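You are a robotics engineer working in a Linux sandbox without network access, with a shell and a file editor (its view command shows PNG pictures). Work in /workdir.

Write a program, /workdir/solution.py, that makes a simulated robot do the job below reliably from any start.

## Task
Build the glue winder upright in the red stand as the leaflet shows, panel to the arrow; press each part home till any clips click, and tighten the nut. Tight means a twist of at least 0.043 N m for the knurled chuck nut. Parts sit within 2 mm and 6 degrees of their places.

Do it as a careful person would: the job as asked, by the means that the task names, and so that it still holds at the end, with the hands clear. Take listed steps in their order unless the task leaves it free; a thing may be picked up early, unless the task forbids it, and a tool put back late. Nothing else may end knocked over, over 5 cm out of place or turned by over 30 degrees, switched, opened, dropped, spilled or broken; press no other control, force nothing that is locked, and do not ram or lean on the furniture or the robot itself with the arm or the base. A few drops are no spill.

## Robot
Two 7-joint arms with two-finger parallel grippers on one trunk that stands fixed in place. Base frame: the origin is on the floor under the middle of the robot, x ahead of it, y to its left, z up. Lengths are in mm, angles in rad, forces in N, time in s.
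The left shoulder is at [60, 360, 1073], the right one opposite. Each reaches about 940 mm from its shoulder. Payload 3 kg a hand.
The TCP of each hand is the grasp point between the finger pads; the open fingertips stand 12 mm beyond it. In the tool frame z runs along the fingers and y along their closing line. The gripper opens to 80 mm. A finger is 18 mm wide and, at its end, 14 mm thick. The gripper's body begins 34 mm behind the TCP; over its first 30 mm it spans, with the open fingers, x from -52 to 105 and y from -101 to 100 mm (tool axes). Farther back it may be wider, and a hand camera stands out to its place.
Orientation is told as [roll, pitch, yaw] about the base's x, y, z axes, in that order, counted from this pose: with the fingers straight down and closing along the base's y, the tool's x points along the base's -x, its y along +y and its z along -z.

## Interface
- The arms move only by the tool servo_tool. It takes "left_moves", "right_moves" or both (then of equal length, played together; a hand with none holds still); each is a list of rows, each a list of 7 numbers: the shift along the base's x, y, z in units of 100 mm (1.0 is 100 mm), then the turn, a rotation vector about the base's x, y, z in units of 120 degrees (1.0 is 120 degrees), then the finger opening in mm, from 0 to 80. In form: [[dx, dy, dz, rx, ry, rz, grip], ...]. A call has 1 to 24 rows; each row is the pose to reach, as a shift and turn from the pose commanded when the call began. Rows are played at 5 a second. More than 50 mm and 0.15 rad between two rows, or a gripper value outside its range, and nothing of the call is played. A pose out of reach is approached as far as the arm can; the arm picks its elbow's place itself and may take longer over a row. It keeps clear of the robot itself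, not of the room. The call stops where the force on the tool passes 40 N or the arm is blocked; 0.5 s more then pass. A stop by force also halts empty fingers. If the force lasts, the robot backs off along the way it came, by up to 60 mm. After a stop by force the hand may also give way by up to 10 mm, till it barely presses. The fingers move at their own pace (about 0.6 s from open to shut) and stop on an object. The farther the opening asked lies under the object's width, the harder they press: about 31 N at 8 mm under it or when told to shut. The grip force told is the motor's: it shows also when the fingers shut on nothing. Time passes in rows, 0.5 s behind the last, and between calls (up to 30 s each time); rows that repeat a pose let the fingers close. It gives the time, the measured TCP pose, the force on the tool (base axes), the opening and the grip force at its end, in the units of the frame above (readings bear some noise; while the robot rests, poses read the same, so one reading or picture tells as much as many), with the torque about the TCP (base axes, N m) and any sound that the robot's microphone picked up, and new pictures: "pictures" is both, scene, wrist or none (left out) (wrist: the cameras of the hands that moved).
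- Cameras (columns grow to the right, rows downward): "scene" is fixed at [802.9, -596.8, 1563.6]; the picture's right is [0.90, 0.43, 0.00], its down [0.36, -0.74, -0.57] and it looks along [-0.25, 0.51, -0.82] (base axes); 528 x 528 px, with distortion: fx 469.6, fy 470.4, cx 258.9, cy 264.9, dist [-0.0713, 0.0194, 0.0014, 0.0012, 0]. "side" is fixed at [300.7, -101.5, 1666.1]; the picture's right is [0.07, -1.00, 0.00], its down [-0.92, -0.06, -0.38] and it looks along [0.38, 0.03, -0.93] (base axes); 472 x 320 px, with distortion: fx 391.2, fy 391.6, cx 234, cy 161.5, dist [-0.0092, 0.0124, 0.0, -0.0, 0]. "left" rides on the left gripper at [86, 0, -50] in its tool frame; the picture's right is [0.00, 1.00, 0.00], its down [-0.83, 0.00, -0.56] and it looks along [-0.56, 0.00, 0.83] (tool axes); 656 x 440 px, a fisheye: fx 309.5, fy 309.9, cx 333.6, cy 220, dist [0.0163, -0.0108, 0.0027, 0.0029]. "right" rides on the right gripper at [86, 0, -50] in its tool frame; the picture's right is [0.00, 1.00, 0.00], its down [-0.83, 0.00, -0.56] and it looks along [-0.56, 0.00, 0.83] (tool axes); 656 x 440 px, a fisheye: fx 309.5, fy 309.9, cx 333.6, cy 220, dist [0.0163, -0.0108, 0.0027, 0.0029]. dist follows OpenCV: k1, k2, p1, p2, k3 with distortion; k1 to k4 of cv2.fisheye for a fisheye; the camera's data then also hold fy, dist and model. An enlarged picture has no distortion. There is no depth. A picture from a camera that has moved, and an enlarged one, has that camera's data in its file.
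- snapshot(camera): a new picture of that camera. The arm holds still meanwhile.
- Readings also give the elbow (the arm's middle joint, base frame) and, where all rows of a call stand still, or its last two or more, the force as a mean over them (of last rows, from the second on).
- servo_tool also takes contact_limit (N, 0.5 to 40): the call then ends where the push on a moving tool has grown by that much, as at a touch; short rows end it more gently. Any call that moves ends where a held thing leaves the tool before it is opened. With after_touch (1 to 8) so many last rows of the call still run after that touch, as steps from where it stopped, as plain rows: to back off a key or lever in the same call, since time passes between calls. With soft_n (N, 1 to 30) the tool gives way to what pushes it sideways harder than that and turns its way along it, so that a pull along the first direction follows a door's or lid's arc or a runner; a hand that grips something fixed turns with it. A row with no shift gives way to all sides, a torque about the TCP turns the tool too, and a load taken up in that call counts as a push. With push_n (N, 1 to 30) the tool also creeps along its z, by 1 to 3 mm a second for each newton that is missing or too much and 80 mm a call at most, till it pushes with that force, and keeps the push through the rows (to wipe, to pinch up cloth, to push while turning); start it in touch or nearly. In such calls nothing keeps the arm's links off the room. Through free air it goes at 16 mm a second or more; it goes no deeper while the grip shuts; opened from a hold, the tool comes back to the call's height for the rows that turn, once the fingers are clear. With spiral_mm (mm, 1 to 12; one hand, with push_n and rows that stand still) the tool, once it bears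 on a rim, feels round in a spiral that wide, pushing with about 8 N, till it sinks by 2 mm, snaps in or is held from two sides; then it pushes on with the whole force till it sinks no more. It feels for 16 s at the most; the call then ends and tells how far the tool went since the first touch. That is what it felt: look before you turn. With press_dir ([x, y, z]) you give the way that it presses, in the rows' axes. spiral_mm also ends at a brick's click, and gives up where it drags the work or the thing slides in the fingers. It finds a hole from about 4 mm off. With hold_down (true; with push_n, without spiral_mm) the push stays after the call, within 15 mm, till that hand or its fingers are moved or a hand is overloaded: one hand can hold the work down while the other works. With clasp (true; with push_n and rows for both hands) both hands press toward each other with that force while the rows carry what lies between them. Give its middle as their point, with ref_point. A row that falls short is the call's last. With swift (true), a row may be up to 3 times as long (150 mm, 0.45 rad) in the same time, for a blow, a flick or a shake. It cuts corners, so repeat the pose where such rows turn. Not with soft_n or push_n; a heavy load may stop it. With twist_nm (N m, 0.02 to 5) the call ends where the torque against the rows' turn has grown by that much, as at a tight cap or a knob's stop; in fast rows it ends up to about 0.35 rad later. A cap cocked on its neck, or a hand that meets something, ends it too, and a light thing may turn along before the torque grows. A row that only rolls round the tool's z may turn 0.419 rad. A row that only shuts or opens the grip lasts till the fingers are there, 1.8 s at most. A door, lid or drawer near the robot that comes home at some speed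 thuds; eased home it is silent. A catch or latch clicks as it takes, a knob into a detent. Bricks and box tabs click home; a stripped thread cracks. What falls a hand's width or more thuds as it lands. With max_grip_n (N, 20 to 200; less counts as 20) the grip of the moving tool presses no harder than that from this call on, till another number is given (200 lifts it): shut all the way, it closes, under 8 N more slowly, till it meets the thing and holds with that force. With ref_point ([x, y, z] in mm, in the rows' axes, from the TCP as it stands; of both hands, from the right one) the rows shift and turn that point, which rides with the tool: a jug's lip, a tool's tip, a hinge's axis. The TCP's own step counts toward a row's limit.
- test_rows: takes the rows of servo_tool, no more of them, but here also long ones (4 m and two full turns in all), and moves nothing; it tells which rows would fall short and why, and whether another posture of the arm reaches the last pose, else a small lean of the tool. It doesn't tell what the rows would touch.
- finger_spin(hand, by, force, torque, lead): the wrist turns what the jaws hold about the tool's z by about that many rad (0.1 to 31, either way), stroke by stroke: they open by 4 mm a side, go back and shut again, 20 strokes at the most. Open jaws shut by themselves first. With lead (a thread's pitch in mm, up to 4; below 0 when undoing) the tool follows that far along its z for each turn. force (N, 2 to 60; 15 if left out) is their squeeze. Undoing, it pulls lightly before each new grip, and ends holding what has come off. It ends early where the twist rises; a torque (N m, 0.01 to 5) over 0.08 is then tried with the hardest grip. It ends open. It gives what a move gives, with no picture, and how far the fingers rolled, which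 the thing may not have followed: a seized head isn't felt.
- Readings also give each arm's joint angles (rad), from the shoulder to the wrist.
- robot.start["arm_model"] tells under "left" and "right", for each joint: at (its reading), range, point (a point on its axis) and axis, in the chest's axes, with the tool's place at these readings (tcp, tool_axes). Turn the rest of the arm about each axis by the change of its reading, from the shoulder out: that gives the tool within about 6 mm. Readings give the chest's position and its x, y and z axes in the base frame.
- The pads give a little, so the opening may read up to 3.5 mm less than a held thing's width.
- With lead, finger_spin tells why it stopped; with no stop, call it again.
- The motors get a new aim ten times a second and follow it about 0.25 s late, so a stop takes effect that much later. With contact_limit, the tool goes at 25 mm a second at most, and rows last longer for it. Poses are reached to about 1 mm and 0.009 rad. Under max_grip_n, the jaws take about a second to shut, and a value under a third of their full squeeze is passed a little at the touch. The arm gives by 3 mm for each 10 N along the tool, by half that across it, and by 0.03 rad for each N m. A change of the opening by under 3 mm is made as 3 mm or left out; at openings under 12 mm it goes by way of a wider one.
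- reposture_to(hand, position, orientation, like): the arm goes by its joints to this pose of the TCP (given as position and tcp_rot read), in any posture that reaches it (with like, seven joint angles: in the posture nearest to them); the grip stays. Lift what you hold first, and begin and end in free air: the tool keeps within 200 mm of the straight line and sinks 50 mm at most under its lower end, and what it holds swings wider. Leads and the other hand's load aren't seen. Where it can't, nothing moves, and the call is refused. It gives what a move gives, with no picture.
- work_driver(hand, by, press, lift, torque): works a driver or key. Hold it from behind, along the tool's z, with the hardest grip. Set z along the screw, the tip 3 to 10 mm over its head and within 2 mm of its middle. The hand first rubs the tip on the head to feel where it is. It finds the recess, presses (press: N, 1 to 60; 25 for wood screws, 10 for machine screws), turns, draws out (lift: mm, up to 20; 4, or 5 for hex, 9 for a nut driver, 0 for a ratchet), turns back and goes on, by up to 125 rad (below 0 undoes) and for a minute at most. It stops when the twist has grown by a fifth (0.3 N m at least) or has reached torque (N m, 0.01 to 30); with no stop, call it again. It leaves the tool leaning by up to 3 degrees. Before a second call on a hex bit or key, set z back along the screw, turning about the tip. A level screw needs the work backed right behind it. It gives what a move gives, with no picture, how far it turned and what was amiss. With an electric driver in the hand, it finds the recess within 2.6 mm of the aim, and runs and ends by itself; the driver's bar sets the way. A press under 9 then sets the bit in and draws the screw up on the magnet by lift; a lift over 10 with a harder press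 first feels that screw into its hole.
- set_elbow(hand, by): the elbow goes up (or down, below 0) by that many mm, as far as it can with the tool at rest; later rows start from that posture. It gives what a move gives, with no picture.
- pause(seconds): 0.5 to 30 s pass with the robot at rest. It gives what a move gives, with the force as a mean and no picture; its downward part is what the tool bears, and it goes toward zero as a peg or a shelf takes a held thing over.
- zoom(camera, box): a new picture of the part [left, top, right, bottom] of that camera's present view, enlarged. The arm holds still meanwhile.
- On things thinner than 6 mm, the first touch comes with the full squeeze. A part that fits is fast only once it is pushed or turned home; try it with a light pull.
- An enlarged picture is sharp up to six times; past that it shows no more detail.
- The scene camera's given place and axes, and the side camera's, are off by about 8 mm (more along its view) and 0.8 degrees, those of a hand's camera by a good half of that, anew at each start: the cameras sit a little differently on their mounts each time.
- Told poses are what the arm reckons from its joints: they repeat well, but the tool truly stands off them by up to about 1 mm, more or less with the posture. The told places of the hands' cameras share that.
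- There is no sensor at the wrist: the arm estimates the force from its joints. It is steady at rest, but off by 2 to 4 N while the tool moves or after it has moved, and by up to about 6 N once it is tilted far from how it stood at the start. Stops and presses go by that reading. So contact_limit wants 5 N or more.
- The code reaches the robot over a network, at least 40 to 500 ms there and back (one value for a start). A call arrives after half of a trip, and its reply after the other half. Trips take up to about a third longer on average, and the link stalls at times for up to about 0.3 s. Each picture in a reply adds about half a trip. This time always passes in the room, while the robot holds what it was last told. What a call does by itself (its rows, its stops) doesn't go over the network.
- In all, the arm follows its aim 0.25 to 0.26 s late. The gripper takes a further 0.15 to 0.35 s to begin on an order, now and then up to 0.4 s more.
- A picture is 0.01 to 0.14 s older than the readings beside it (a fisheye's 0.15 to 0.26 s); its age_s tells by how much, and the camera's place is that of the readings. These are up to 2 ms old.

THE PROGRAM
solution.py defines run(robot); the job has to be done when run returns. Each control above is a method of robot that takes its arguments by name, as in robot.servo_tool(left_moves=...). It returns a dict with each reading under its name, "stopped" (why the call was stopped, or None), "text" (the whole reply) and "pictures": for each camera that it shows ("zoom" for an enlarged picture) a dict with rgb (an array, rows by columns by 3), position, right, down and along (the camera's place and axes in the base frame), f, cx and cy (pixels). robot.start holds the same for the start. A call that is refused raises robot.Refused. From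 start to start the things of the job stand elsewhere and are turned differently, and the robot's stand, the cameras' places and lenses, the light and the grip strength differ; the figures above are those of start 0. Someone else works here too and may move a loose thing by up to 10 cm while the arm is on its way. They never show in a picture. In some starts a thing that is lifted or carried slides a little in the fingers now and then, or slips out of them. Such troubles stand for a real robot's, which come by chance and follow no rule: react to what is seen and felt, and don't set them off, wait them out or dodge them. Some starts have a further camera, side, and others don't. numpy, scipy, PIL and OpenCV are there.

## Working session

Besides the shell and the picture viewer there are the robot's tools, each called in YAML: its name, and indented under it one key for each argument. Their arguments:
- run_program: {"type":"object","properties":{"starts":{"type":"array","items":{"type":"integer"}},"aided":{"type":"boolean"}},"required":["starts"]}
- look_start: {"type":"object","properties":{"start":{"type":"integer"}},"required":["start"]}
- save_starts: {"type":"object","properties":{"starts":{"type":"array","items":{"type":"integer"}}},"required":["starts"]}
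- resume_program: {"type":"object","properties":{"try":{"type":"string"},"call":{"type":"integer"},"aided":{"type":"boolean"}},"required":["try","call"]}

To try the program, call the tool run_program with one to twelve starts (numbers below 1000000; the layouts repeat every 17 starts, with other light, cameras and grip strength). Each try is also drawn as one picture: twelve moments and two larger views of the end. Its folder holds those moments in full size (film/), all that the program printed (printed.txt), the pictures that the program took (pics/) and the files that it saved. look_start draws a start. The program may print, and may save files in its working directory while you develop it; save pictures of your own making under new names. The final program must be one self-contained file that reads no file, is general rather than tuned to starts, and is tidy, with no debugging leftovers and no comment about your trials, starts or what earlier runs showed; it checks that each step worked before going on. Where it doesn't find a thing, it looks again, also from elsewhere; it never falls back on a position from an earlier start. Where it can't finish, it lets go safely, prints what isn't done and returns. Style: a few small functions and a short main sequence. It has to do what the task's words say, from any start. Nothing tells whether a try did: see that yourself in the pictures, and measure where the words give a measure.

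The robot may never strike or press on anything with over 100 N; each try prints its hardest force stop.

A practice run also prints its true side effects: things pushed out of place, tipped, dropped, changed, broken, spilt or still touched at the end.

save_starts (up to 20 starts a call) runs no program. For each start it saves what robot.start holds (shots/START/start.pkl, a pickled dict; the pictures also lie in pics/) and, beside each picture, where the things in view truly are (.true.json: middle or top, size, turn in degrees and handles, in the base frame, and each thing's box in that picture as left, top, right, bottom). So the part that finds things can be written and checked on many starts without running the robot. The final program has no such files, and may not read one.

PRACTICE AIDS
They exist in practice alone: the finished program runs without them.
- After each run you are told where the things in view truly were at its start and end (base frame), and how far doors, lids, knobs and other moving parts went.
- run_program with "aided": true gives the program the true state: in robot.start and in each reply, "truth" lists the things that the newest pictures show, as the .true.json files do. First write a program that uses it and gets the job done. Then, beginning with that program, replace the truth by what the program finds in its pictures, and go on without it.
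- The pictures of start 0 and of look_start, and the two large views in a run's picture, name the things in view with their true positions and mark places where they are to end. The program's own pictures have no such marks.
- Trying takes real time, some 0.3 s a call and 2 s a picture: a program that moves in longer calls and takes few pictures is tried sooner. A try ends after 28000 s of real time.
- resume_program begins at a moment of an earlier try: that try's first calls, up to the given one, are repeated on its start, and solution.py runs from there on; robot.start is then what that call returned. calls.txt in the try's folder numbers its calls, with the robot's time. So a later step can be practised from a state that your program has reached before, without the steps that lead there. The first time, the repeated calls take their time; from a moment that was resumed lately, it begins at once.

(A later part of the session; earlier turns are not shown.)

```bash
cd /workdir; cat src/l_nut.py src/x_main.py dev/w.py dev/harness.py dev/harness2.py
```

```text
# ---------------------------------------------------------------- the nut and the rod

PITCH, THREAD = 0.75, 1080  # mm a turn, and degrees from the thread's start to its end
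DRAWN_BACK = shift(z=-45)


def picture_upright(room, *names):
    """Takes these parts to stand straight up in their seats, wherever they leaned last."""
    for part in map(PARTS.get, names):
        room.things[part.name].pose = pose(apply(room.things[part.base].pose, part.seat * Z))


def holds_in_place(room, part):
    """The ways to take hold of a part in the build that are within reach, the cheapest first."""
    planner = Planner(room, part)
    for planner.spare in (SPARE_AT_EASE, SPARE_AT_LEAST):
        holds = [*itertools.islice((hold for hold in planner.holds_at(planner.at, SQUARE) if all(
            planner.reaches(hold.arm, tool, shift(z=25)) for tool in (hold.tool, hold.tool @ DRAWN_BACK))), 12)]
        if holds:
            return holds
    raise Trouble(f"no hand gets at the {part.name}")


class Spanner:
    """A hand that turns the nut stroke by stroke, with a grip too light to strip the thread."""

    def __init__(self, room, hold, joints, turned=0.0):
        nut = room.things["nut"].pose
        self.arm, self.opening, self.point, self.tool = hold.arm, hold.grasp.opening + 1, nut[:3, 3], nut @ inverse(hold.load)
        self.now, self.turned, self.lag = 0.0, turned, np.zeros(3)
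        back, ahead = (self.free_arc(room, joints, way) for way in (1, -1))
        self.length = min(back + ahead, 120)
        self.first = (back - ahead + self.length) / 2

    def free_arc(self, room, joints, way):
        """How many degrees the hand can go round the nut, one way."""
        dots = room.dots(without=room.built)
        for degrees in range(0, 127, 7):
            there = about(self.point, turn(Z, way * (degrees + 7))) @ self.tool
            joints = self.arm.chain.solve(there, joints, 0.15)
            if joints is None or min(room.links_leeway(self.arm, joints, dots), room.arms_leeway(self.arm, joints),
                                     gap(HAND, there, dots) - 10) < 0:
                break
        return degrees

    def at(self, degrees, push=0.0):
        """The aim for the hand at that angle round the nut, which it follows down the thread."""
        down = push + PITCH * min(self.turned, THREAD) / 360
        return pose(-self.lag - down * Z) @ about(self.point, turn(Z, degrees)) @ self.tool

    def swing(self, to, push=0.0):
        self.arm.go([self.at(each, push) for each in np.linspace(self.now, to, int(abs(to - self.now) / 7.6) + 2)[1:]], rest=1)
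        self.now = to

    def stroke(self):
        """Turns the nut on from a new grip. Tells whether it is fast: then its corners slip past the pads and part them."""
        self.swing(self.first)
        self.lag = (self.arm.tool - self.arm.aim)[:3, 3]
        self.arm.go([self.at(self.first)], 0, rest=2, max_grip_n=20)
        widths, steps = [self.arm.width], 1 if self.turned + self.length < THREAD - 60 else int(np.ceil(self.length / 15))
        for to in self.first - self.length * np.arange(1, steps + 1) / steps:
            self.turned += self.now - to
            self.swing(to, push=1)
            widths.append(self.arm.width)
            note('   turned %.0f'%self.turned,widths,(self.arm.tool-self.arm.aim)[:3,3]-self.lag,self.arm.force)
            slipped = np.ptp(widths[1:]) > 0.6
            if slipped:
                break
        self.arm.set_grip(self.opening)
        return slipped

    def run_down(self):
        """Goes on till the nut has proved fast in two grips running, and tells whether it has."""
        slips = 0
        while slips < 2 and self.turned < 1.6 * THREAD and self.length > 25:
            slips = slips + 1 if self.stroke() else 0
        return slips == 2


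def tighten(room):
    """Comes at the nut from the side, past the rod, turns it till it is fast, and checks that it has gone all the way down."""
    part = PARTS["nut"]
    picture_upright(room, "collet", "rod", "nut")
    hold = max(holds_in_place(room, part), key=lambda hold: Spanner(room, hold, hold.arm.chain.reach(hold.tool)).length)
    arm, opening = hold.arm, hold.grasp.opening + 1
    room.move(arm, over(room, arm, hold.tool @ DRAWN_BACK, opening, 8), opening)
    watch(room, arm, room.things["nut"].middle)
    high = (misfit(room, arm, part) or (0, 0, 0))[1]
    room.park(room.other(arm))
    picture_upright(room, "nut")
    arm.go(path(arm.aim, room.things["nut"].pose @ inverse(hold.load), speed=6), contact_limit=10)
    spanner = Spanner(room, hold, arm.joints, turned=np.clip(-high / PITCH * 360, 0, THREAD) * (high < -0.8))
    note('  spanner',arm.side,label(hold.grasp),spanner.first,spanner.length,spanner.turned)
    fast = spanner.run_down()
    spanner.swing(0)
    arm.go(path(arm.aim, arm.aim @ DRAWN_BACK, speed=8))
    room.things["nut"].pose[2, 3] -= PITCH * THREAD / 360
    watch(room, arm, room.things["nut"].middle)
    if not fast or (misfit(room, arm, part) or (0, 0, 0))[1] > -1.4:
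        raise Trouble("the nut isn't tight")


def stand_rod(room):
    """The rod has play in the collet: takes it by its top, sets it upright and lets go, till it stays so."""
    part = PARTS["rod"]
    picture_upright(room, "collet", "rod")
    hold = holds_in_place(room, part)[0]
    arm = hold.arm
    room.move(arm, over(room, arm, hold.tool, hold.grasp.opening, 10), hold.grasp.opening)
    watch(room, arm, room.things["rod"].middle)
    for _ in range(5):
        rod = room.things["rod"]
        if sight_in_build(room, arm, part, rod) < WELL_SEEN:
            raise Trouble("the rod doesn't show")
        note('  rod stands',six(rod.pose))
        if rod.pose[2, 2] > np.cos(np.radians(2)):
            return
        grip(room, replace(hold, tool=rod.pose @ inverse(hold.load)))
        held = arm.held()
        if sight_in_build(room, arm, part, held) > WELL_SEEN:
            arm.load.pose = inverse(arm.tool) @ held.pose
        arm.home_in(tool_in_line(room, arm, part.base, height_over(room, arm, part.base)), within=0.3)
        let_go(room, arm)
    raise Trouble("the rod doesn't stay upright")


# ---------------------------------------------------------------- the job

def free_hands(room):
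    """After a step that failed: puts back what a hand still holds, notes what it has lost, and draws the hands up."""
    for arm in room.arms:
        if arm.load:
            arm.play([arm.aim], 0, rest=2)
            part = arm.grasp.part
            if part.name in room.built:
                let_go(room, arm)
            elif arm.width > arm.grasp.width / 3:
                rise(room, arm)
                put_down(room, arm, arm.taken_from)
            else:
                room.things[part.name], arm.load = arm.held(), None
                room.lose(part.name)
        arm.play([arm.aim], max(arm.grip, arm.width + 7), rest=1)
        rise(room, arm)


def persist(room, step, *arguments):
    """Does a step; if it fails, frees the hands and tries it again."""
    for tries in range(5):
        try:
            if tries:
                free_hands(room)
            return step(room, *arguments)
        except (Trouble, room.refusal) as trouble:
            note('TROUBLE',__import__('traceback').format_exc())
            reason = trouble
    raise Trouble(reason)


def is_in_seat(room, part):
    """Whether a part that was last known to be at the build has ended in its seat, after another press if need be."""
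    was, seat = room.things.get(part.name), room.things[part.base].pose @ shift(z=part.seat)
    last = room.misses.get(part.name, [np.full(3, np.inf)])[-1] if was is None else was.middle
    if np.linalg.norm((last - seat[:3, 3])[:2]) > 25:
        return False
    thing, arm = Thing(part.shape, seat), room.nearest_arm(seat[:3, 3])
    room.park(room.other(arm))
    view_from_above(room, arm, thing.middle, 50, away=220)
    watch(room, arm, thing.middle)
    if sight_in_build(room, arm, part, thing) < WELL_SEEN:
        return False
    room.things[part.name] = thing
    return make_sure(room, arm, part)


def build_in(room, part):
    """Brings the part to its seat in the build and presses it home."""
    if not is_in_seat(room, part):
        move = fetch(room, part)
        hold_over(room, move)
        (drop_in if part.drops else push_in)(room, move.arm)
        if not make_sure(room, move.arm, part):
            raise Trouble(f"the {part.name} isn't in its place")
    add_to_build(room, part)


def withdraw(room):
    free_hands(room)
    for arm in room.arms:
        room.park(arm)


def run(robot):
    room = Room(robot)
    steps = [("look the table over", survey), ("clear round the stand", clear_round_stand),
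             *[(f"build the {part.name} in", build_in, part) for part in PARTS.values()],
             ("tighten the nut", tighten), ("set the rod upright", stand_rod)]
    try:
        while steps:
            persist(room, *steps[0][1:])
            steps.pop(0)
        print("The glue winder is built and its nut is tight.")
    except Trouble as trouble:
        print(f"Stopped: {trouble}. Not done: {', '.join(step[0] for step in steps)}.")
    try:
        persist(room, withdraw)
    except Trouble as trouble:
        print(f"The hands aren't clear: {trouble}.")
def stack(P,room):
    S=room.things['stand'].pose
    return ' '.join('%s %s/%.0f'%(n[:4],apply(inverse(S),P.truth[n]['centre']).round(1),P.truth[n]['tilt']) for n in room.built[-3:] if n in P.truth)
_run=run
def run(robot):
    P,room,c=begin(robot); use(P,room); g=globals(); id0,p0,l0=identify,persist,let_go
    def id1(room,parts,views,tumbled=False):
        if not tumbled: pickle.dump(dict(views=[pack(v) for v in views],room=freeze(room),start={k:v for k,v in P.start.items() if k!='truth'},truth=P.truth),open('tiles.pkl','wb'))
        return id0(room,parts,views,tumbled)
    def p1(room,step,*a):
        tag=a[0].name if a else step.__name__
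        if c is not None and (tag=='survey' or tag in c['room']['built']): return
        if c is not None and any(x.load for x in room.arms):
            arm=[x for x in room.arms if x.load][0]; push_in(room,arm); make_sure(room,arm,a[0]); add_to_build(room,a[0])
        else: p0(room,step,*a)
        if tag=='survey':
            note('missing',[n for n in PARTS if n not in room.things])
            for n in PARTS:
                if n in room.things and n in P.truth and np.linalg.norm(room.things[n].middle-P.truth[n]['centre'])>6: note('WRONG',n,versus(P,n,room.things[n]))
        note('TRUTH',stack(P,room)); checkpoint(room,P,tag)
        if tag=='stand_rod' and 'after_rod' in g: after_rod(room,P)
    g['identify'],g['persist'],g['Room']=id1,p1,lambda robot:room
    try: _run(robot)
    except Exception as e:
        import traceback; note(traceback.format_exc()); print('CRASH',room.built[-1],repr(e)[:200])


import pickle, time, os, sys
np.set_printoptions(precision=2, suppress=True, linewidth=170)
def truth(o):
    t=o.get('truth'); t=t['things'] if isinstance(t,dict) else t
    return {x['name']:x for x in t or []}
_vi=View.__init__
def _init(s,picture,*a,**k): _vi(s,picture,*a,**k); s.rgb=picture['rgb']
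View.__init__=_init
def pack(v): return dict(pic=dict(rgb=v.rgb,f=v.focal,cx=v.centre[0],cy=v.centre[1]),carrier=v.carrier,mount=v.mount.pose)
def unpack(d): return View(d['pic'],d['carrier'],d['mount'])
def draw(view,things,scale=1):
    im=view.rgb.copy()
    if scale!=1: im=cv2.resize(im,None,fx=scale,fy=scale,interpolation=cv2.INTER_CUBIC)
    for t,col in zip(things,itertools.cycle([(255,0,255),(255,255,0),(0,255,255)])):
        ids,w=view.edges(t); u=(view.pixels(apply(t.pose,t.shape.points[ids]))+.5)*scale-.5
        for p in u: cv2.circle(im,(int(p[0]*16),int(p[1]*16)),14,col,-1,cv2.LINE_AA,4)
    return np.ascontiguousarray(im[::-1,::-1] if view.camera[2,1]>0 else im)
def sheet(ims,out,cols=3,size=560,labels=None):
    ims=[cv2.resize(i,(size,size),interpolation=cv2.INTER_AREA) for i in ims]
    for i,l in zip(ims,labels or []): cv2.putText(i,str(l),(4,16),0,.5,(255,255,0),1,cv2.LINE_AA)
    while len(ims)%cols: ims.append(np.zeros_like(ims[0]))
    cv2.imwrite(out,np.vstack([np.hstack(ims[i:i+cols]) for i in range(0,len(ims),cols)])[...,::-1])
def six(p): return np.r_[p[:3,3],np.degrees(Rotation.from_matrix(p[:3,:3]).as_rotvec())]
LONG={'tail piece':'tail piece','blue contact board':'contact board','round cell':'cell','green control board':'control board','drive motor':'motor','gearbox':'gearbox','ball bearing':'bearing','winding rod':'rod','cell sleeve':'cell sleeve','motor mount':'motor mount','tool housing':'housing','nose piece':'nose piece','chuck body':'chuck body','knurled chuck nut':'nut','collet':'collet'}
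ALLSH={**SHAPES,**POSTS,'stand':STAND,'bolts':BOLTS,'leaflet':LEAFLET,'next kit':NEXT_KIT}
def freeze(room): return dict(things={n:t.pose.copy() for n,t in room.things.items()},built=list(room.built),table=room.table,misses=dict(room.misses),aims=[a.aim for a in room.arms],grasps=[a.grasp and {**vars(a.grasp),'part':a.grasp.part.name} for a in room.arms],arms=[(a.mount,a.grip,None if a.load is None else ([n for n in SHAPES if SHAPES[n] is a.load.shape][0],a.load.pose)) for a in room.arms])
def thaw(room,f):
    room.things={n:Thing(ALLSH[n],p.copy()) for n,p in f['things'].items()}; room.built=list(f['built']); room.table=f['table']; room.misses=dict(f['misses'])
    for a,(m,g,l) in zip(room.arms,f['arms']): a.mount,a.grip,a.load=m,g,l and Thing(SHAPES[l[0]],l[1])
    for a,g in zip(room.arms,f.get('grasps',())): 
        if isinstance(g,dict): a.grasp=Grasp.__new__(Grasp); vars(a.grasp).update(g,part=PARTS[g['part']])
def note(*a): pass
def label(g):
    p=g.pose; side=heading(p[:3,1])-90; tilt=np.degrees(np.arctan2(-(turn(Z,-side)@p)[0,2],-p[2,2]))
    return ('end' if abs(p[2,1])>.5 else '%d/%d'%(round(side)%360,round(tilt)))+('L%dS%d'%(g.lean,g.skew) if g.lean or g.skew else '')


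import builtins, re, resource
START=int(re.findall(r'start(\d+)',os.getcwd())[-1]) if 'start' in os.getcwd() else -1
def note(*a):
    with open('log.txt','a') as f: builtins.print(*a,file=f)
class Proxy:
    def __init__(s,robot,start=None,calls=0): s.r=robot; s.start=start or robot.start; s.calls=calls; s.Refused=robot.Refused; s.last=robot.start; s.truth={}
    def __getattr__(s,name):
        f=getattr(s.r,name)
        def g(**k):
            s.calls+=1; o=f(**k); s.last=o
            if o.get('truth'): s.truth.update({LONG.get(n,n):t for n,t in truth(o).items()})
            if name!='zoom':
                extra=[l for l in o['text'].split('\n') if not re.match(r'(left_|right_|chest|t:|truth)',l) and l.strip()]
                extra=[l for l in extra if not re.match(r'(left|right) joints allow|stops so far',l)]
                if extra or o.get('stopped'): note('   #',s.calls,name,('|'.join(extra) or o.get('stopped'))[:400])
            return o
        return g
LOOKS=[]; NDUMP=[0]
_look=Room.look
def _l(s,*a,**k): v=_look(s,*a,**k); LOOKS.append(v); del LOOKS[:-4]; return v
Room.look=_l
def dump(tag,views,things,P):
    f='d%03d_%s'%(P.calls,tag.replace(' ','_'))
    sheet([draw(v,things) for v in views],f+'.jpg',cols=len(views),size=640)
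    pickle.dump(dict(views=[pack(v) for v in views],things=[([n for n in ALLSH if ALLSH[n] is t.shape][0],t.pose.copy()) for t in things],arms=[(a.tool,a.width) for a in ROOM[0].arms]),open(f+'.pkl','wb'))
ROOM=[]
def checkpoint(room,P,tag,**more):
    st={k:v for k,v in P.start.items() if k!='truth'}
    pickle.dump(dict(calls=P.calls,room=freeze(room),start=st,**more),open('cp_%s.pkl'%tag.replace(' ','_'),'wb')); note('checkpoint',tag,'call',P.calls,'t',P.last.get('t'),'cpu %.0f'%time.process_time(),'MB',resource.getrusage(0).ru_maxrss//1024)
def begin(robot):
    import signal
    def boom(*a): raise SystemExit('WATCHDOG')
    signal.signal(signal.SIGALRM,boom); signal.alarm(globals().get('WATCH',900))
    f='/workdir/dev/resume%d.pkl'%START
    if robot.start['t']>0.5:
        c=pickle.load(open(f,'rb')); P=Proxy(robot,c['start'],c['calls']); room=Room(P); thaw(room,c['room'])
        for i,a in enumerate(room.arms): a.read(robot.start); a.aim=c['room']['aims'][i] if distance(c['room']['aims'][i],a.tool)<3 else (note('REPLAY DIVERGED'),a.tool)[1]
    else: c=None; P=Proxy(robot); room=Room(P)
    ROOM[:]=[room]
    return P,room,c
def versus(P,name,thing):
    t=P.truth.get(name)
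    return '' if t is None else 'vs truth %s yaw %.1f tilt %.1f'%(thing.middle-t['centre'],t['yaw'],t['tilt'])
def use(P,room):
    g=globals()
    m0,s0=g['measure'],g['sight']
    def m1(room,move):
        th=room.things[move.grasp.part.name]; was=th.pose.copy(); ok=m0(room,move)
        note(' measure',move.grasp.part.name,ok,'moved',th.middle-apply(was,th.shape.middle),'%.1f'%angle(was,th.pose),six(th.pose),'low %.2f'%(th.dots[:,2].min()-room.floor(th.middle)),versus(P,move.grasp.part.name,th))
        dump('m',LOOKS[-2:],[th],P); return ok
    def s1(room,arm,thing,*a,**k):
        was=thing.pose.copy(); S=room.things['stand'].pose.copy(); r=s0(room,arm,thing,*a,**k); S1=room.things['stand'].pose
        note(' sight',P.calls,'moved',six(inverse(was)@thing.pose),'build',(S1-S)[:3,3],'in stand',six(inverse(S1)@thing.pose),'last',six(inverse(S1)@room.things[[n for n in room.built if n in room.things][-1]].pose),np.round(r,2)[:2] if np.ndim(r) else '%.2f'%r)
        dump('s',LOOKS[-2:],[thing]+[room.things[n] for n in room.built[::-1] if n in room.things and room.things[n] is not thing][:2],P); return r
    g['measure'],g['sight']=m1,s1
```

```bash
cd /workdir; cat src/d_vision.py src/d_wsearch.py; cat dev/dry.py dev/why.py dev/why2.py dev/lib.py
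```

```text
# ---------------------------------------------------------------- seeing

SLANTS = 8


def colour_maps(rgb):
    """For each colour, how well each pixel agrees with it, from 0 to 1."""
    hue, saturation, brightness = cv2.split(cv2.cvtColor(np.clip(rgb / 255, 0, 1), cv2.COLOR_RGB2HSV))
    channels = ((hue + 30) % 360 - 30, 8), (saturation, 0.12), (brightness, 0.08)
    return [np.prod([np.clip(1 + np.minimum(values - low, high - values) / soft, 0, 1)
                     for (values, soft), (low, high) in zip(channels, ranges)], axis=0) for ranges in COLOURS.values()]


def edge_maps(image):
    """For each slant, how clearly an edge of that slant passes by each pixel, from 0 to 1."""
    right, down = cv2.Sobel(image, -1, 1, 0) / 8, cv2.Sobel(image, -1, 0, 1) / 8
    slants = np.arange(SLANTS, dtype=np.float32) * np.pi / SLANTS
    slopes = np.array([np.linalg.norm(right * np.cos(a) + down * np.sin(a), axis=2) for a in slants])
    edges = np.maximum(slopes - 1.5 * np.roll(slopes, SLANTS // 2, axis=0) - 0.004, 0) / (slopes + 0.03)
    return [cv2.GaussianBlur(each, (0, 0), 0.8) for each in edges]


class View:
    """An enlarged picture, the camera's pose on what carries it, and the things that may stand in its way."""

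    def __init__(self, picture, carrier, mount, screens=()):
        self.focal, self.centre = picture["f"], np.array([picture["cx"], picture["cy"]])
        self.carrier, self.mount, self.screens = carrier, Thing(None, mount), list(screens)
        self.image = cv2.GaussianBlur(np.log(picture["rgb"].astype(np.float32) + 25), (0, 0), 1.0)
        self.maps = {}

    @property
    def camera(self):
        return self.carrier @ self.mount.pose

    @property
    def eye(self):
        return self.camera[:3, 3]

    def pixels(self, points):
        local = apply(inverse(self.camera), points)
        return local[..., :2] / np.maximum(local[..., 2:], 1) * self.focal + self.centre

    def point_at(self, pixel, height):
        ray = self.camera[:3, :3] @ np.r_[(pixel - self.centre) / self.focal, 1]
        return self.eye + ray * (height - self.eye[2]) / min(ray[2], -0.05)

    def scale(self, point):
        """Pixels per mm at this point."""
        return self.focal / max((point - self.eye) @ self.camera[:3, 2], 1)

    def shows(self, points, thing=None):
        """Which of these points (of the thing) lie in the picture with nothing in their way."""
        pixels = self.pixels(points)
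        shown = np.all((pixels > 4) & (pixels < np.array(self.image.shape[1::-1]) - 5), axis=1)
        for screen in self.screens:
            if thing is None or screen.shape is not thing.shape:
                shown[shown] = ~screen.hides(self.eye, points[shown])
        return shown

    def edges(self, thing):
        """The numbers of the thing's edge points that show, and how much each counts."""
        chosen, weights = thing.shape.edges_from(apply(inverse(thing.pose), self.eye))
        shown = self.shows(apply(thing.pose, thing.shape.points[chosen]), thing)
        return chosen[shown], weights[shown]

    def trace(self, thing, chosen):
        """These edge points in the room and in the picture, and the way across each edge in the picture."""
        points = apply(thing.pose, thing.shape.points[chosen])
        pixels = self.pixels(points)
        along = self.pixels(points + 0.01 * thing.shape.tangents[chosen] @ thing.pose[:3, :3].T) - pixels
        return points, pixels, unit(along[:, ::-1] * (1, -1))

    def nearest_edges(self, pixels, across, width):
        """How many pixels across from each place the picture has its best edge, and how sure that is (0 to 1)."""
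        steps = np.arange(-int(3 * width) - 3, int(3 * width) + 4)
        lines = pixels[:, None] + steps[None, :, None] * across[:, None]
        beside = across[:, None, ::-1] * (2, -2)
        profile = sum(cv2.remap(self.image, (lines + k * beside).astype(np.float32), None, cv2.INTER_LINEAR,
                                borderMode=cv2.BORDER_REPLICATE) for k in (-1, 0, 1)) / 3
        slope = np.linalg.norm(profile[:, 2:] - profile[:, :-2], axis=2)
        before, here, after = slope[:, :-2], slope[:, 1:-1], slope[:, 2:]
        offsets = steps[2:-2] + np.clip((before - after) / np.minimum(2 * (before - 2 * here + after), -1e-9), -0.5, 0.5)
        peaks = (here >= before) & (here > after) & (here > 0.02)
        sure = peaks * here / (here + 0.08) * np.exp(-(offsets / width) ** 2 / 2)
        return offsets[np.arange(len(pixels)), sure.argmax(axis=1)], sure.max(axis=1)

    def evidence(self, grain):
        """The edge and colour maps of the picture, shrunk by about this many pixels to one, and the exact factor."""
        shrink = min(1.0, 1.5 ** -np.round(np.log(grain) / np.log(1.5)))
        if shrink not in self.maps:
            small = cv2.resize(self.image, None, fx=shrink, fy=shrink, interpolation=cv2.INTER_AREA)
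            self.maps[shrink] = (np.array(edge_maps(small) + colour_maps(np.exp(small) - 25)) * 255).astype(np.uint8)
        return self.maps[shrink], shrink

    def colour_dots(self, thing, chosen):
        """The pixels, maps and weights of those of these dots that show; each colour counts about the same."""
        points = apply(thing.pose, thing.shape.dots[chosen])
        shown = self.shows(points, thing)
        colours = thing.shape.dot_colours[chosen][shown]
        weights = 1 / (np.bincount(colours, minlength=1)[colours] + 3)
        return self.pixels(points[shown]), SLANTS + colours, weights / max(weights.sum(), 1e-9)

    def colour_share(self, thing):
        """How well the picture has the thing's colours where they belong, from 0 to 1."""
        pixels, layers, weights = self.colour_dots(thing, thing.shape.dots_from(apply(inverse(thing.pose), self.eye)))
        if not len(pixels):
            return 0.0
        rgb = np.exp(self.image[tuple(np.round(pixels[:, ::-1]).astype(int).T)]) - 25
        return np.array(colour_maps(rgb[None]))[layers - SLANTS, 0, np.arange(len(rgb))] @ weights

    def match(self, thing, reach, grain=0.35):
        """How well the thing fits the picture at best when shifted by up to reach (mm), and that shift in pixels."""
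        chosen, counts, dots = thing.shape.sketch_from(apply(inverse(thing.pose), self.eye))
        points, pixels, across = self.trace(thing, chosen)
        shown = self.shows(points, thing)
        if shown.sum() < 6:
            return 0.0, np.zeros(2)
        slants = np.round(np.arctan2(across[:, 1], across[:, 0]) / np.pi * SLANTS).astype(int) % SLANTS
        dot_pixels, dot_layers, dot_weights = self.colour_dots(thing, dots)
        scale = self.scale(thing.middle)
        maps, shrink = self.evidence(grain * scale)
        span = int(reach * scale * shrink) + 1
        cells = np.round((np.r_[pixels[shown], dot_pixels] + 0.5) * shrink - 0.5).astype(int)[:, ::-1]
        low, high = cells.min(axis=0) - span, cells.max(axis=0) + span + 1
        piece = np.pad(maps[:, max(low[0], 0):high[0], max(low[1], 0):high[1]],
                       [(0, 0), *np.maximum(np.c_[-low, high - maps.shape[1:]], 0)])
        windows = np.lib.stride_tricks.sliding_window_view(piece, (2 * span + 1, 2 * span + 1), axis=(1, 2))
        windows = windows[(np.r_[slants[shown], dot_layers], *(cells - low - span).T)]
        edges = np.einsum("n,nij->ij", (counts[shown] / counts[shown].sum()).astype(np.float32), windows[:shown.sum()])
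        colours = np.einsum("n,nij->ij", dot_weights.astype(np.float32), windows[shown.sum():])
        scores = edges / 255 * (0.3 + 0.7 * colours / 255) * np.sqrt(counts[shown].sum() / counts.sum())
        best = np.unravel_index(scores.argmax(), scores.shape)
        return scores[best], (np.array(best[::-1]) - span) / shrink


def slack(frame, shifts, degrees):
    """How far a pose may be off, along and about the axes of a frame."""
    return frame, np.r_[np.broadcast_to(shifts, 3), np.radians(np.broadcast_to(degrees, 3))]


def levers(frame, points, ways):
    """How far points move along these ways for each shift and turn of the frame."""
    return np.c_[ways @ frame[:3, :3], np.cross(points - frame[:3, 3], ways) @ frame[:3, :3]]


def fit(sights, loose, reaches=(), widths=(0.5, 0.4, 0.3, 0.2, 0.15, 0.1, 0.1)):
    """Moves the loose things and camera mounts till the edges of each (view, thing) lie on those of the picture.

    First each thing is matched as a whole within the reaches, then edge by edge within the widths.
    Gives for each sight the share of its edges that was found, or nan where it hardly shows."""
    columns = {item: slice(6 * i, 6 * i + 6) for i, item in enumerate(loose)}
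    stiffness = np.concatenate([spread for _, spread in loose.values()]) ** -2.0
    moved = np.zeros(len(stiffness))
    for round_, width in enumerate((*reaches, *widths), -len(reaches)):
        if round_ in (-len(reaches), 0, 4):
            edges = [view.edges(thing) for view, thing in sights]
        normal, pull, shares = np.diag(stiffness), -stiffness * moved, np.full(len(sights), np.nan)
        for i, ((view, thing), (chosen, weights)) in enumerate(zip(sights, edges)):
            if len(chosen) < 6:
                continue
            points, pixels, across = view.trace(thing, chosen)
            scale = view.scale(points.mean(axis=0))
            if round_ < 0:
                score, offset = view.match(thing, width, max(min(width / 8, 0.35), width / 25))
                reach, offsets, sure = 1.5 * scale, across @ offset, np.full(len(chosen), score ** 2)
            else:
                reach = max(width * scale, 0.7)
                offsets, sure = view.nearest_edges(pixels, across, reach)
            ways = np.c_[across, -np.sum(across * (pixels - view.centre), axis=1) / view.focal] @ view.camera[:3, :3].T
            slopes = np.zeros((len(chosen), len(moved)))
            if thing in loose:
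                slopes[:, columns[thing]] = levers(loose[thing][0], points, ways)
            if view.mount in loose:
                slopes[:, columns[view.mount]] = -levers(view.carrier @ loose[view.mount][0], points, ways)
            weighted = slopes.T * sure * weights * (scale / (2 * reach)) ** 2
            normal, pull = normal + weighted @ slopes, pull + weighted @ offsets / scale
            shares[i] = sure @ weights / weights.sum()
        step = np.linalg.solve(normal, pull)
        moved += step
        for item, (frame, _) in loose.items():
            item.pose = frame @ nudge(step[columns[item]]) @ inverse(frame) @ item.pose
    return shares


def lock_on(sights, loose, reach):
    """A fit from that far off. It is made twice, as it may first catch on the edges next to the right ones."""
    fit(sights, loose, (reach, 2.5), (0.5, 0.4, 0.3))
    return fit(sights, loose, (1.2,), (0.25, 0.2, 0.15, 0.1, 0.1))


def showing(thing, views, shares):
    """How well the thing shows by its edges and its colours in those of the views that have it, from 0 to 1."""
    scores = [share * view.colour_share(thing) for share, view in zip(shares, views) if np.isfinite(share)]
    return np.sum(scores) / max(len(scores), 1)


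def best_of(views, thing, changes, play, degrees, reach):
    """Locks the thing on to the views. If it shows badly, it is also tried after each change of its pose."""
    best, at = 0.0, thing.pose
    for change in (np.eye(4), *changes):
        trial = Thing(thing.shape, at @ about(thing.shape.dots.mean(axis=0), change))
        shares = lock_on([(view, trial) for view in views], {trial: slack(pose(trial.middle), play, degrees)}, reach)
        score = showing(trial, views, shares)
        if score > 1.1 * best:
            best, thing.pose = score, trial.pose
        if best > 0.45:
            return


# ---------------------------------------------------------------- finding things

def resting(shape, rest, yaw, at):
    """The shape with its weight over the point and its lowest spot at that height."""
    dots = apply(turn(Z, yaw) @ rest, shape.dots)
    return Thing(shape, shift(*(at - np.r_[dots[:, :2].mean(axis=0), dots[:, 2].min()])) @ turn(Z, yaw) @ rest)


def turned(thing, degrees):
    """The thing, turned about the vertical through its middle."""
    return Thing(thing.shape, about(thing.middle, turn(Z, degrees)) @ thing.pose)


def likely_places(view, size, colour, height):
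    """Points at this height where the picture has the colour and edges that run in more than one direction."""
    scale = view.scale(view.point_at(np.array(view.image.shape[1::-1]) / 2, height))
    maps, shrink = view.evidence(0.7 * scale)
    blurred = np.array([cv2.GaussianBlur(np.float32(each) / 255, (0, 0), size * scale * shrink)
                        for each in (*maps[:SLANTS], maps[SLANTS + list(COLOURS).index(colour)])])
    heat = np.minimum(blurred[:SLANTS // 2], blurred[SLANTS // 2:SLANTS]).mean(axis=0) * np.minimum(blurred[-1] * 8, 1)
    peaks = np.argwhere((heat == cv2.dilate(heat, np.ones((9, 9)))) & (heat > 0.006))
    places = np.reshape([view.point_at((peak[::-1] + 0.5) / shrink, height)
                         for peak in peaks[np.argsort(-heat[tuple(peaks.T)])]], (-1, 3))
    return places[view.shows(places)]


def best_match(view, things, reach, grain):
    """That of the things which fits the view best when shifted level by up to reach, so shifted, with its score."""
    (score, offset), thing = max(((view.match(thing, reach, grain), thing) for thing in things), key=lambda pair: pair[0][0])
    place = view.point_at(view.pixels(thing.middle) + offset, thing.middle[2])
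    return score, Thing(thing.shape, pose(place - thing.middle) @ thing.pose)


def confirm(thing, views, play=(3, 3, 8), lean=6):
    """Fits the thing to all views that show it, the first one first, and tells how well it shows in them."""
    def loose():
        return {thing: slack(pose(thing.middle), play, (lean, lean, 6))}

    fit([(views[0], thing)], loose(), widths=(1.2, 0.8, 0.6, 0.4))
    views = [view for view in views if view.shows(thing.dots[::5], thing).mean() > 0.6]
    if not views:
        return 0.0
    cameras = {view.mount: slack(view.mount.pose, 0.5, 0.05) for view in views}
    shares = fit([(view, thing) for view in views], {**loose(), **cameras}, (np.max(play), 2))
    for mount, (was, _) in cameras.items():
        mount.pose = was
    return np.mean(np.nan_to_num(shares) * [view.colour_share(thing) for view in views]) * (1 if len(views) > 1 else 0.8)


def search(views, shape, colour, stances, height, allowed=lambda point: True, effort=1, mark=None):
    """The likeliest poses of the shape in these views, for some (rest, yaw), each with its score and the best first.

    The mark is the height up to which it catches the eye, if not all of it does."""
    things, matches, found = [resting(shape, rest, yaw, height * Z) for rest, yaw in stances], [], []
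    striking = shape.dots if mark is None else shape.dots[shape.dots[:, 2] < mark]
    spots = [apply(thing.pose, striking.mean(axis=0)) for thing in things]
    size = np.linalg.norm(apply(things[-1].pose, striking)[:, :2].std(axis=0))
    for view in views:
        places = filter(allowed, likely_places(view, np.clip(size / 2, 3, 9), colour, height))
        for place in itertools.islice(places, effort * max(3, 20 // len(stances))):
            there = [Thing(shape, pose(view.point_at(view.pixels(place), spot[2]) - spot) @ thing.pose)
                     for spot, thing in zip(spots, things)]
            matches.append((*best_match(view, there, 4 + size, max(size / 20, 0.6)), view))
    for score, thing, view in sorted(matches, key=lambda match: -match[0])[:6 * effort]:
        if score > 0.15 and not any(good > 0.35 and np.linalg.norm(thing.middle - other.middle) < 12 for good, other in found):
            found.append((confirm(thing, [view] + [other for other in views if other is not view]), thing))
    return sorted(found, key=lambda pair: -pair[0])
import os; os.environ['OPENBLAS_NUM_THREADS']='1'
exec(open('/workdir/dev/lib.py').read()); cv2.setNumThreads(1)
import types, glob, collections, traceback
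STEP=2.5; DEPTH=5
class Fake:
    class Refused(Exception): pass
    def __init__(s,start):
        s.start=start; s.o=dict(start); s.ch={k:Chain(start,k) for k in('left','right')}; s.calls=0; s.rows=0; s.short=0; s.held={}
        for c in s.ch.values(): c.low=c.low-0.02; c.high=c.high+0.02
        s.cmd={k:pose(start[k+'_position'],Rotation.from_euler('xyz',start[k+'_tcp_rot']).as_matrix())@DOWNWARD for k in s.ch}
    def put(s,k,tool,j):
        s.cmd[k]=tool; s.o.update({k+'_position':tool[:3,3],k+'_tcp_rot':Rotation.from_matrix((tool@inverse(DOWNWARD))[:3,:3]).as_euler('xyz'),k+'_joint angles':j,'stopped':None})
    def reposture_to(s,hand,position,orientation,like):
        s.calls+=1; s.rows+=25; s.rep=getattr(s,'rep',0)+1
        s.put(hand,pose(position,Rotation.from_euler('xyz',orientation).as_matrix())@DOWNWARD,np.array(like)); return dict(s.o)
    def servo_tool(s,**kw):
        s.calls+=1
        for k in s.ch:
            rows=kw.get(k+'_moves')
            if not rows: continue
            assert len(rows)<=24
            s.rows+=len(rows)+2.5; c0=last=s.cmd[k]; j=np.array(s.o[k+'_joint angles'])
            for r in rows:
                t=pose(c0[:3,3]+100*np.array(r[:3]),Rotation.from_rotvec(np.radians(120)*np.array(r[3:6])).as_matrix()@c0[:3,:3])
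                assert distance(t,last)<=50 and np.radians(angle(t,last))<=.15,('row',distance(t,last),angle(t,last))
                n=s.ch[k].solve(t,j,0,25)
                if n is None: s.short+=1; s.where=traceback.extract_stack()[-4].name
                else: j=n
                last=t
            s.put(k,last,j); s.o[k+'_gripper_width']=max(rows[-1][6],s.held.get(k,0))
        return dict(s.o)
def load(k):
    if os.path.exists(f'dev/room{k}.pkl'): st,fr=pickle.load(open(f'dev/room{k}.pkl','rb'))
    else: c=pickle.load(open(sorted(glob.glob(f'runs/*_start{k}/cp_survey.pkl'))[-1],'rb')); st,fr=c['start'],c['room']
    R=Fake(st); room=Room(R); thaw(room,fr); return R,room
rng=np.random.default_rng(int(os.environ.get('SEED',0)))
Room.look=lambda s,*a,**k: types.SimpleNamespace(colour_share=lambda t:1)
def lock_on(sights,loose,reach):
    for t in loose: t.pose=pose(rng.normal(0,.3,3))@t.pose
fit=lambda sights,*a,**k: np.ones(len(sights))
best_of=lambda views,thing,*a: lock_on(0,[thing],0)
sight=lambda *a,**k:.6
def press(arm,force,depth): arm.go(path(arm.aim,shift(z=DEPTH-depth)@arm.aim))
_grip,_let=grip,let_go
LINE=[]
def grip(room,move):
    room.arms[0].robot.held[move.arm.side]=move.grasp.width-1; _grip(room,move)
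    LINE.append('%s:%s%s%s'%(move.grasp.part.name[:3]+move.grasp.part.name[-1],move.arm.side[0],label(move.grasp),'' if move.last or move.goal is None else '>up' if move.goal[2,2]>.9 else '>lay'))
def let_go(room,arm): arm.robot.held[arm.side]=0; return _let(room,arm)
def note(*a):
    if os.environ.get('V'): print(*a)
_stroke=Spanner.stroke
def stroke(s):
    _stroke(s)
    if not LINE[-1].startswith('arc'): LINE.append('arc%s%d'%(s.arm.side[0],s.length))
    return s.turned>THREAD
Spanner.stroke=stroke
LEAN=[0]
def sight_in_build(room,arm,part,thing):
    if part.name=='rod' and 'nut' in room.built and LEAN[0]: LEAN[0]=0; thing.pose=thing.pose@turn(Z,a:=rng.uniform(0,360))@turn(X,5.5)@turn(Z,-a)
    arm.clicked=part.has_clips and not os.environ.get('NOCLICK')
    return .6
_ms=make_sure
def make_sure(room,arm,part): arm.clicked=not os.environ.get('NOCLICK'); return _ms(room,arm,part)
def dry(k):
    R,room=load(k); LINE.clear(); t00=time.time(); fails=[]; LEAN[0]=1
    for n,step,a in [('clear',clear_round_stand,()),*[(n,build_in,(p,)) for n,p in PARTS.items()],('tighten',tighten,()),('stand_rod',stand_rod,()),('withdraw',withdraw,())]:
        t0=time.time()
        try:
            if a and n not in room.things: raise Trouble('missing')
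            step(room,*a)
        except Trouble as e:
            fails.append(f'!! {n}: {e} '+'/'.join(f.name for f in traceback.extract_tb(e.__traceback__)[1:]))
            if os.environ.get('STOP'): globals().update(room=room,R=R); raise
            for x in room.arms: x.load=None; R.held.clear(); R.put(x.side,x.home,x.chain.reach(x.home)); x.read(R.o); x.aim=x.tool
        if a:
            part=a[0]; room.things[n]=Thing(part.shape,room.things[part.base].pose@shift(z=part.seat))
            if n not in room.built: room.built.append(n)
            if n=='rod': room.things[n].pose=room.things[n].pose@turn(Z,b:=rng.uniform(0,360))@turn(X,7)@turn(Z,-b)
        if time.time()-t0>8: LINE.append('(%.0fs)'%(time.time()-t0))
    print(k,'L%d'%(int(k)%17),' '.join(l for l in LINE if os.environ.get('ALL') or not l.endswith('/0')),'| calls',R.calls,'sim %.0f'%(R.rows/5),'short',R.short,getattr(R,'where',''),'rep',getattr(R,'rep',0),'cpu %.0f'%(time.time()-t00),flush=True)
    for f in fails: print('     ',f,flush=True)
if __name__=='__main__':
    for k in sys.argv[1:]: dry(k)
import sys; args=sys.argv[1:]; sys.argv=sys.argv[:1]
exec(open('dev/dry.py').read())
_move=Room.move
def move(room,arm,goal,grip=None,rest=7):
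    try: _move(room,arm,goal,grip,rest)
    except Trouble:
        opening=max(arm.width,arm.grip if grip is None else grip)
        boxes,dots=hand_boxes(opening,arm.load),room.dots(); j=arm.chain.reach(goal)
        print('FAIL',arm.side,'from',arm.aim[:3,3].round(),swing_and_roll(arm.aim),'j',arm.joints,'\n   to',goal[:3,3].round(),swing_and_roll(goal),'j',j,'gap %.1f'%gap(boxes,goal,dots), j is not None and (int(room.links_leeway(arm,j,dots)),int(room.arms_leeway(arm,j))))
        for wt in (0,1,-1):
            top=max(arm.aim[2,3],goal[2,3]); poses=path(arm.aim,goal,(30,30),wt); jj=arm.joints; why='ok'
            for i,t in enumerate(poses):
                n=arm.chain.solve(t,jj)
                if n is None: why='ik at %d/%d lim %s %s'%(i,len(poses),np.flatnonzero(np.minimum(jj-arm.chain.low,arm.chain.high-jj)<.12),jj); break
                jj=n
                if room.links_leeway(arm,jj,dots)<-6: why='links %d/%d'%(i,len(poses)); break
                if room.arms_leeway(arm,jj)<-6: why='arms %d/%d'%(i,len(poses)); break
            print('     turns',wt,why,'mingap %.1f'%min(gap(boxes,t,dots) for t in poses))
        raise
Room.move=move
for k in args: dry(k)
R,room=load(args[0]); print(room.arms[0].chain.low,room.arms[0].chain.high)
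import sys; args=sys.argv[1:]; sys.argv=sys.argv[:1]
exec(open('dev/dry.py').read())
for a in args:
    k,n=a.split(':'); n=[x for x in PARTS if x.startswith(n)][0]; R,room=load(k); part=PARTS[n]
    for m,p in PARTS.items():
        if m==n: break
        room.things[m]=Thing(p.shape,room.things[p.base].pose@shift(z=p.seat)); room.built.append(m)
    pl=Planner(room,part); at=pl.at; th=room.things[n]; S=room.things['stand'].pose
    print('==',k,n,'mid',th.middle,'in stand',apply(inverse(S),th.middle),'axis',at[:3,2],'x',at[:3,0],'low %.1f'%np.min(th.dots[:,2]-room.floor(th.dots,-2)))
    seen=collections.defaultdict(list)
    for g in grasps_of(part,SQUARE):
        r=g.on(room,at,0.7+min(0,np.min(th.dots[:,2]-room.floor(th.dots,-2))))
        tool=at@g.pose
        if abs(tool[2,1])>.35 or tool[2,2]>-.4: continue
        tag=label(g)
        if not r: seen['notfirm'].append(tag); continue
        tool=r[0]; c=apply(tool,HAND_CORNERS)
        if gap(HAND,tool,th.dots)<=4: w='self'
        elif np.min(c[:,2]-room.floor(c,15))<4: w='headroom'
        elif not pl.judge(g,tool): w='hit '+','.join(m for m,t in room.things.items() if m!=n and m not in pl.loose and (gap(HAND,tool,t.dots)<6 or gap(g.boxes,tool,t.dots)<.4))
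        else:
            pl.spare=SPARE_AT_LEAST; w='OK '+','.join(a.side for a in room.arms if pl.reaches(a,tool))+str(pl.judge(g,tool)[1])
        seen[w].append(tag)
    for w,t in seen.items(): print('  ',w,len(t),' '.join(t[:9]))
import glob
for f in sorted(glob.glob('/workdir/src/[a-x]_*.py'))+['/workdir/dev/harness.py']: exec(compile(open(f).read(),f,'exec'))
```

```bash
cd /workdir; for s in 39 40; do echo == $s; grep -E "TROUBLE|SEATED|checkpoint|stopped|rod stands|Trouble|missing|WRONG|spanner" runs/038_start$s/log.txt | cut -c1-200; done
```

```text
== 39
missing []
checkpoint survey call 66 t None cpu 41 MB 489
checkpoint clear_round_stand call 66 t None cpu 43 MB 489
SEATED tail piece [  -1.7    -0.28    0.54   -6.08   -0.82 -179.61] 0.55 
checkpoint tail piece call 95 t None cpu 47 MB 489
SEATED contact board [  0.01  -0.26   0.06   0.21   0.43 179.55] 0.34 
checkpoint contact board call 121 t None cpu 54 MB 489
SEATED cell sleeve [  1.05  -1.31   0.62  -0.39  -0.09 179.72] 0.49 CLICKED
checkpoint cell sleeve call 149 t None cpu 59 MB 489
SEATED cell [ 0.16 -0.09 -0.05  0.61 -0.37 58.52] 0.50 
checkpoint cell call 179 t None cpu 65 MB 489
SEATED control board [   0.21   -0.29   -0.04   -0.5     0.94 -179.86] 0.66 
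checkpoint control board call 205 t None cpu 68 MB 489
SEATED motor mount [-0.04 -0.01  0.14 -0.05 -0.08  0.05] 0.57 CLICKED
checkpoint motor mount call 234 t None cpu 72 MB 489
SEATED motor [0.12 0.41 0.07 0.63 0.5  0.3 ] 0.58 
checkpoint motor call 262 t None cpu 76 MB 489
SEATED gearbox [   0.09   -0.42   -0.04    0.22    0.42 -178.98] 0.52 
checkpoint gearbox call 289 t None cpu 81 MB 489
SEATED bearing [ 0.    0.27 -0.3   0.13 -0.45 31.66] 0.58 
checkpoint bearing call 317 t None cpu 87 MB 489
SEATED housing [ 1.78  0.98 -1.14 -0.7   0.15  0.99] 0.59 CLICKED
   # 373 servo_tool stopped in row 6 (left hand): the force on the tool changed by as much as was asked; the commanded pose now lies on the row's line, as far along as the tool got
SEATED housing [ 2.31 -0.58  1.27 -1.12  0.09  1.1 ] 0.43 
   # 388 servo_tool stopped in row 5 (left hand): the force on the tool changed by as much as was asked; the commanded pose now lies on the row's line, as far along as the tool got
SEATED housing [ 2.35 -0.68  1.33 -1.11  0.05  0.87] 0.43 
checkpoint housing call 402 t None cpu 104 MB 489
SEATED nose piece [  -0.07    0.03    0.77   -0.07   -0.02 -179.81] 0.56 CLICKED
checkpoint nose piece call 436 t None cpu 109 MB 489
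   # 463 servo_tool stopped in row 3 (left hand): the force on the tool changed by as much as was asked; the commanded pose now lies on the row's line, as far along as the tool got
SEATED chuck body [  -0.05    0.61    2.14    0.01   -0.24 -121.48] 0.54 
   # 496 servo_tool stopped in row 2 (left hand): the force on the tool passed its limit at 40 N (the readings are from after the stop); the commanded pose is now the measured one
SEATED chuck body [   0.37    0.52    1.15    1.06    0.26 -122.17] 0.43 CLICKED
checkpoint chuck body call 500 t None cpu 120 MB 489
SEATED collet [-0.01 -0.3   0.13  0.81  0.73 90.24] 0.45 
checkpoint collet call 530 t None cpu 125 MB 489
SEATED rod [ 1.34  3.95  0.42  2.25 -7.75 30.13] 0.48 
TROUBLE Traceback (most recent call last):
    raise Trouble(f"the {part.name} isn't in its place")
<run_path>.Trouble: the rod isn't in its place
SEATED rod [ 0.81 -0.26  0.04 -0.45 -5.8  -1.36] 0.53 
checkpoint rod call 569 t None cpu 137 MB 489
TROUBLE Traceback (most recent call last):
SEATED nut [ 0.12 -0.74  0.13  0.12  0.94  1.17] 0.54 
checkpoint nut call 636 t None cpu 173 MB 489
SEATED nut [ 0.08 -0.43  0.22  0.56  0.39 47.3 ] 0.54 
  spanner left 0/40 60.0 120 0.0
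SEATED nut [-0.95  0.06 -2.36  0.39 -0.57 46.09] 0.62 
checkpoint tighten call 702 t None cpu 177 MB 489
  rod stands [627.85 112.91 869.39   3.58  -1.11   0.04]
  rod stands [628.39 111.68 868.3   -3.71  -2.83  -0.04]
  rod stands [629.91 112.61 868.96   2.85  -0.84  -0.69]
  rod stands [629.68 112.2  868.79   1.4    0.18  -0.75]
checkpoint stand_rod call 751 t None cpu 193 MB 489
checkpoint withdraw call 757 t 1647.0 cpu 193 MB 489
== 40
missing ['chuck body']
checkpoint survey call 84 t None cpu 37 MB 487
checkpoint clear_round_stand call 84 t None cpu 38 MB 487
SEATED tail piece [-0.03 -0.24  0.06 -0.08 -0.13 -0.4 ] 0.52 
checkpoint tail piece call 110 t None cpu 41 MB 487
SEATED contact board [  -0.01   -0.27    0.07   -0.25   -0.62 -179.94] 0.50 
checkpoint contact board call 136 t None cpu 45 MB 487
SEATED cell sleeve [ -0.01   0.01  -0.04   0.03  -0.03 179.82] 0.46 CLICKED
checkpoint cell sleeve call 186 t None cpu 54 MB 487
SEATED cell [-0.36  0.33  0.06  0.69 -0.1  56.31] 0.48 
checkpoint cell call 215 t None cpu 59 MB 487
SEATED control board [  -0.45    0.15   -0.03   -0.23    0.68 -179.77] 0.62 
checkpoint control board call 243 t None cpu 63 MB 487
SEATED motor mount [ -0.21  -0.05   0.53  -0.64  -0.64 179.83] 0.58 CLICKED
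checkpoint motor mount call 273 t None cpu 67 MB 487
SEATED motor [  -0.25    0.08    0.49   -0.9     0.05 -179.83] 0.69 
checkpoint motor call 302 t None cpu 70 MB 487
SEATED gearbox [ 0.18  0.09 -0.39 -0.03 -0.1   0.38] 0.61 
checkpoint gearbox call 329 t None cpu 74 MB 487
SEATED bearing [-0.19  0.11 -0.4  -0.56 -0.46 90.14] 0.52 
checkpoint bearing call 359 t None cpu 80 MB 487
SEATED housing [-0.02 -0.01  0.17 -0.35  0.05  0.09] 0.62 CLICKED
checkpoint housing call 397 t None cpu 89 MB 487
SEATED nose piece [   0.01   -0.14    0.79   -0.19   -0.38 -179.78] 0.56 CLICKED
checkpoint nose piece call 435 t None cpu 94 MB 487
SEATED chuck body [ 0.45 -0.51  0.14  0.27  0.74 30.24] 0.48 CLICKED
checkpoint chuck body call 504 t None cpu 103 MB 487
SEATED collet [ 0.05  0.07  0.04 -0.58  1.93 59.77] 0.38 
checkpoint collet call 535 t None cpu 109 MB 487
SEATED rod [ 0.02 -0.68  0.23 -3.98 -2.33 30.17] 0.60 
checkpoint rod call 566 t None cpu 117 MB 487
SEATED nut [-0.21  0.41  0.43 -0.57 -0.07 93.5 ] 0.66 
checkpoint nut call 605 t None cpu 136 MB 487
SEATED nut [-0.26  0.53 -0.42  0.27  0.42 44.75] 0.60 
  spanner left 30/40 116.0 120 0.0
SEATED nut [-0.2   0.02 -2.33  0.42  0.58 44.3 ] 0.62 
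checkpoint tighten call 671 t None cpu 142 MB 487
  rod stands [666.3   78.62 868.2    3.06   0.87  -1.  ]
  rod stands [664.1   78.73 867.8    1.99  -1.73  -2.31]
  rod stands [665.5   77.33 864.73   0.3    0.06  -2.91]
checkpoint stand_rod call 706 t None cpu 154 MB 487
checkpoint withdraw call 712 t 1557.2 cpu 154 MB 487
```

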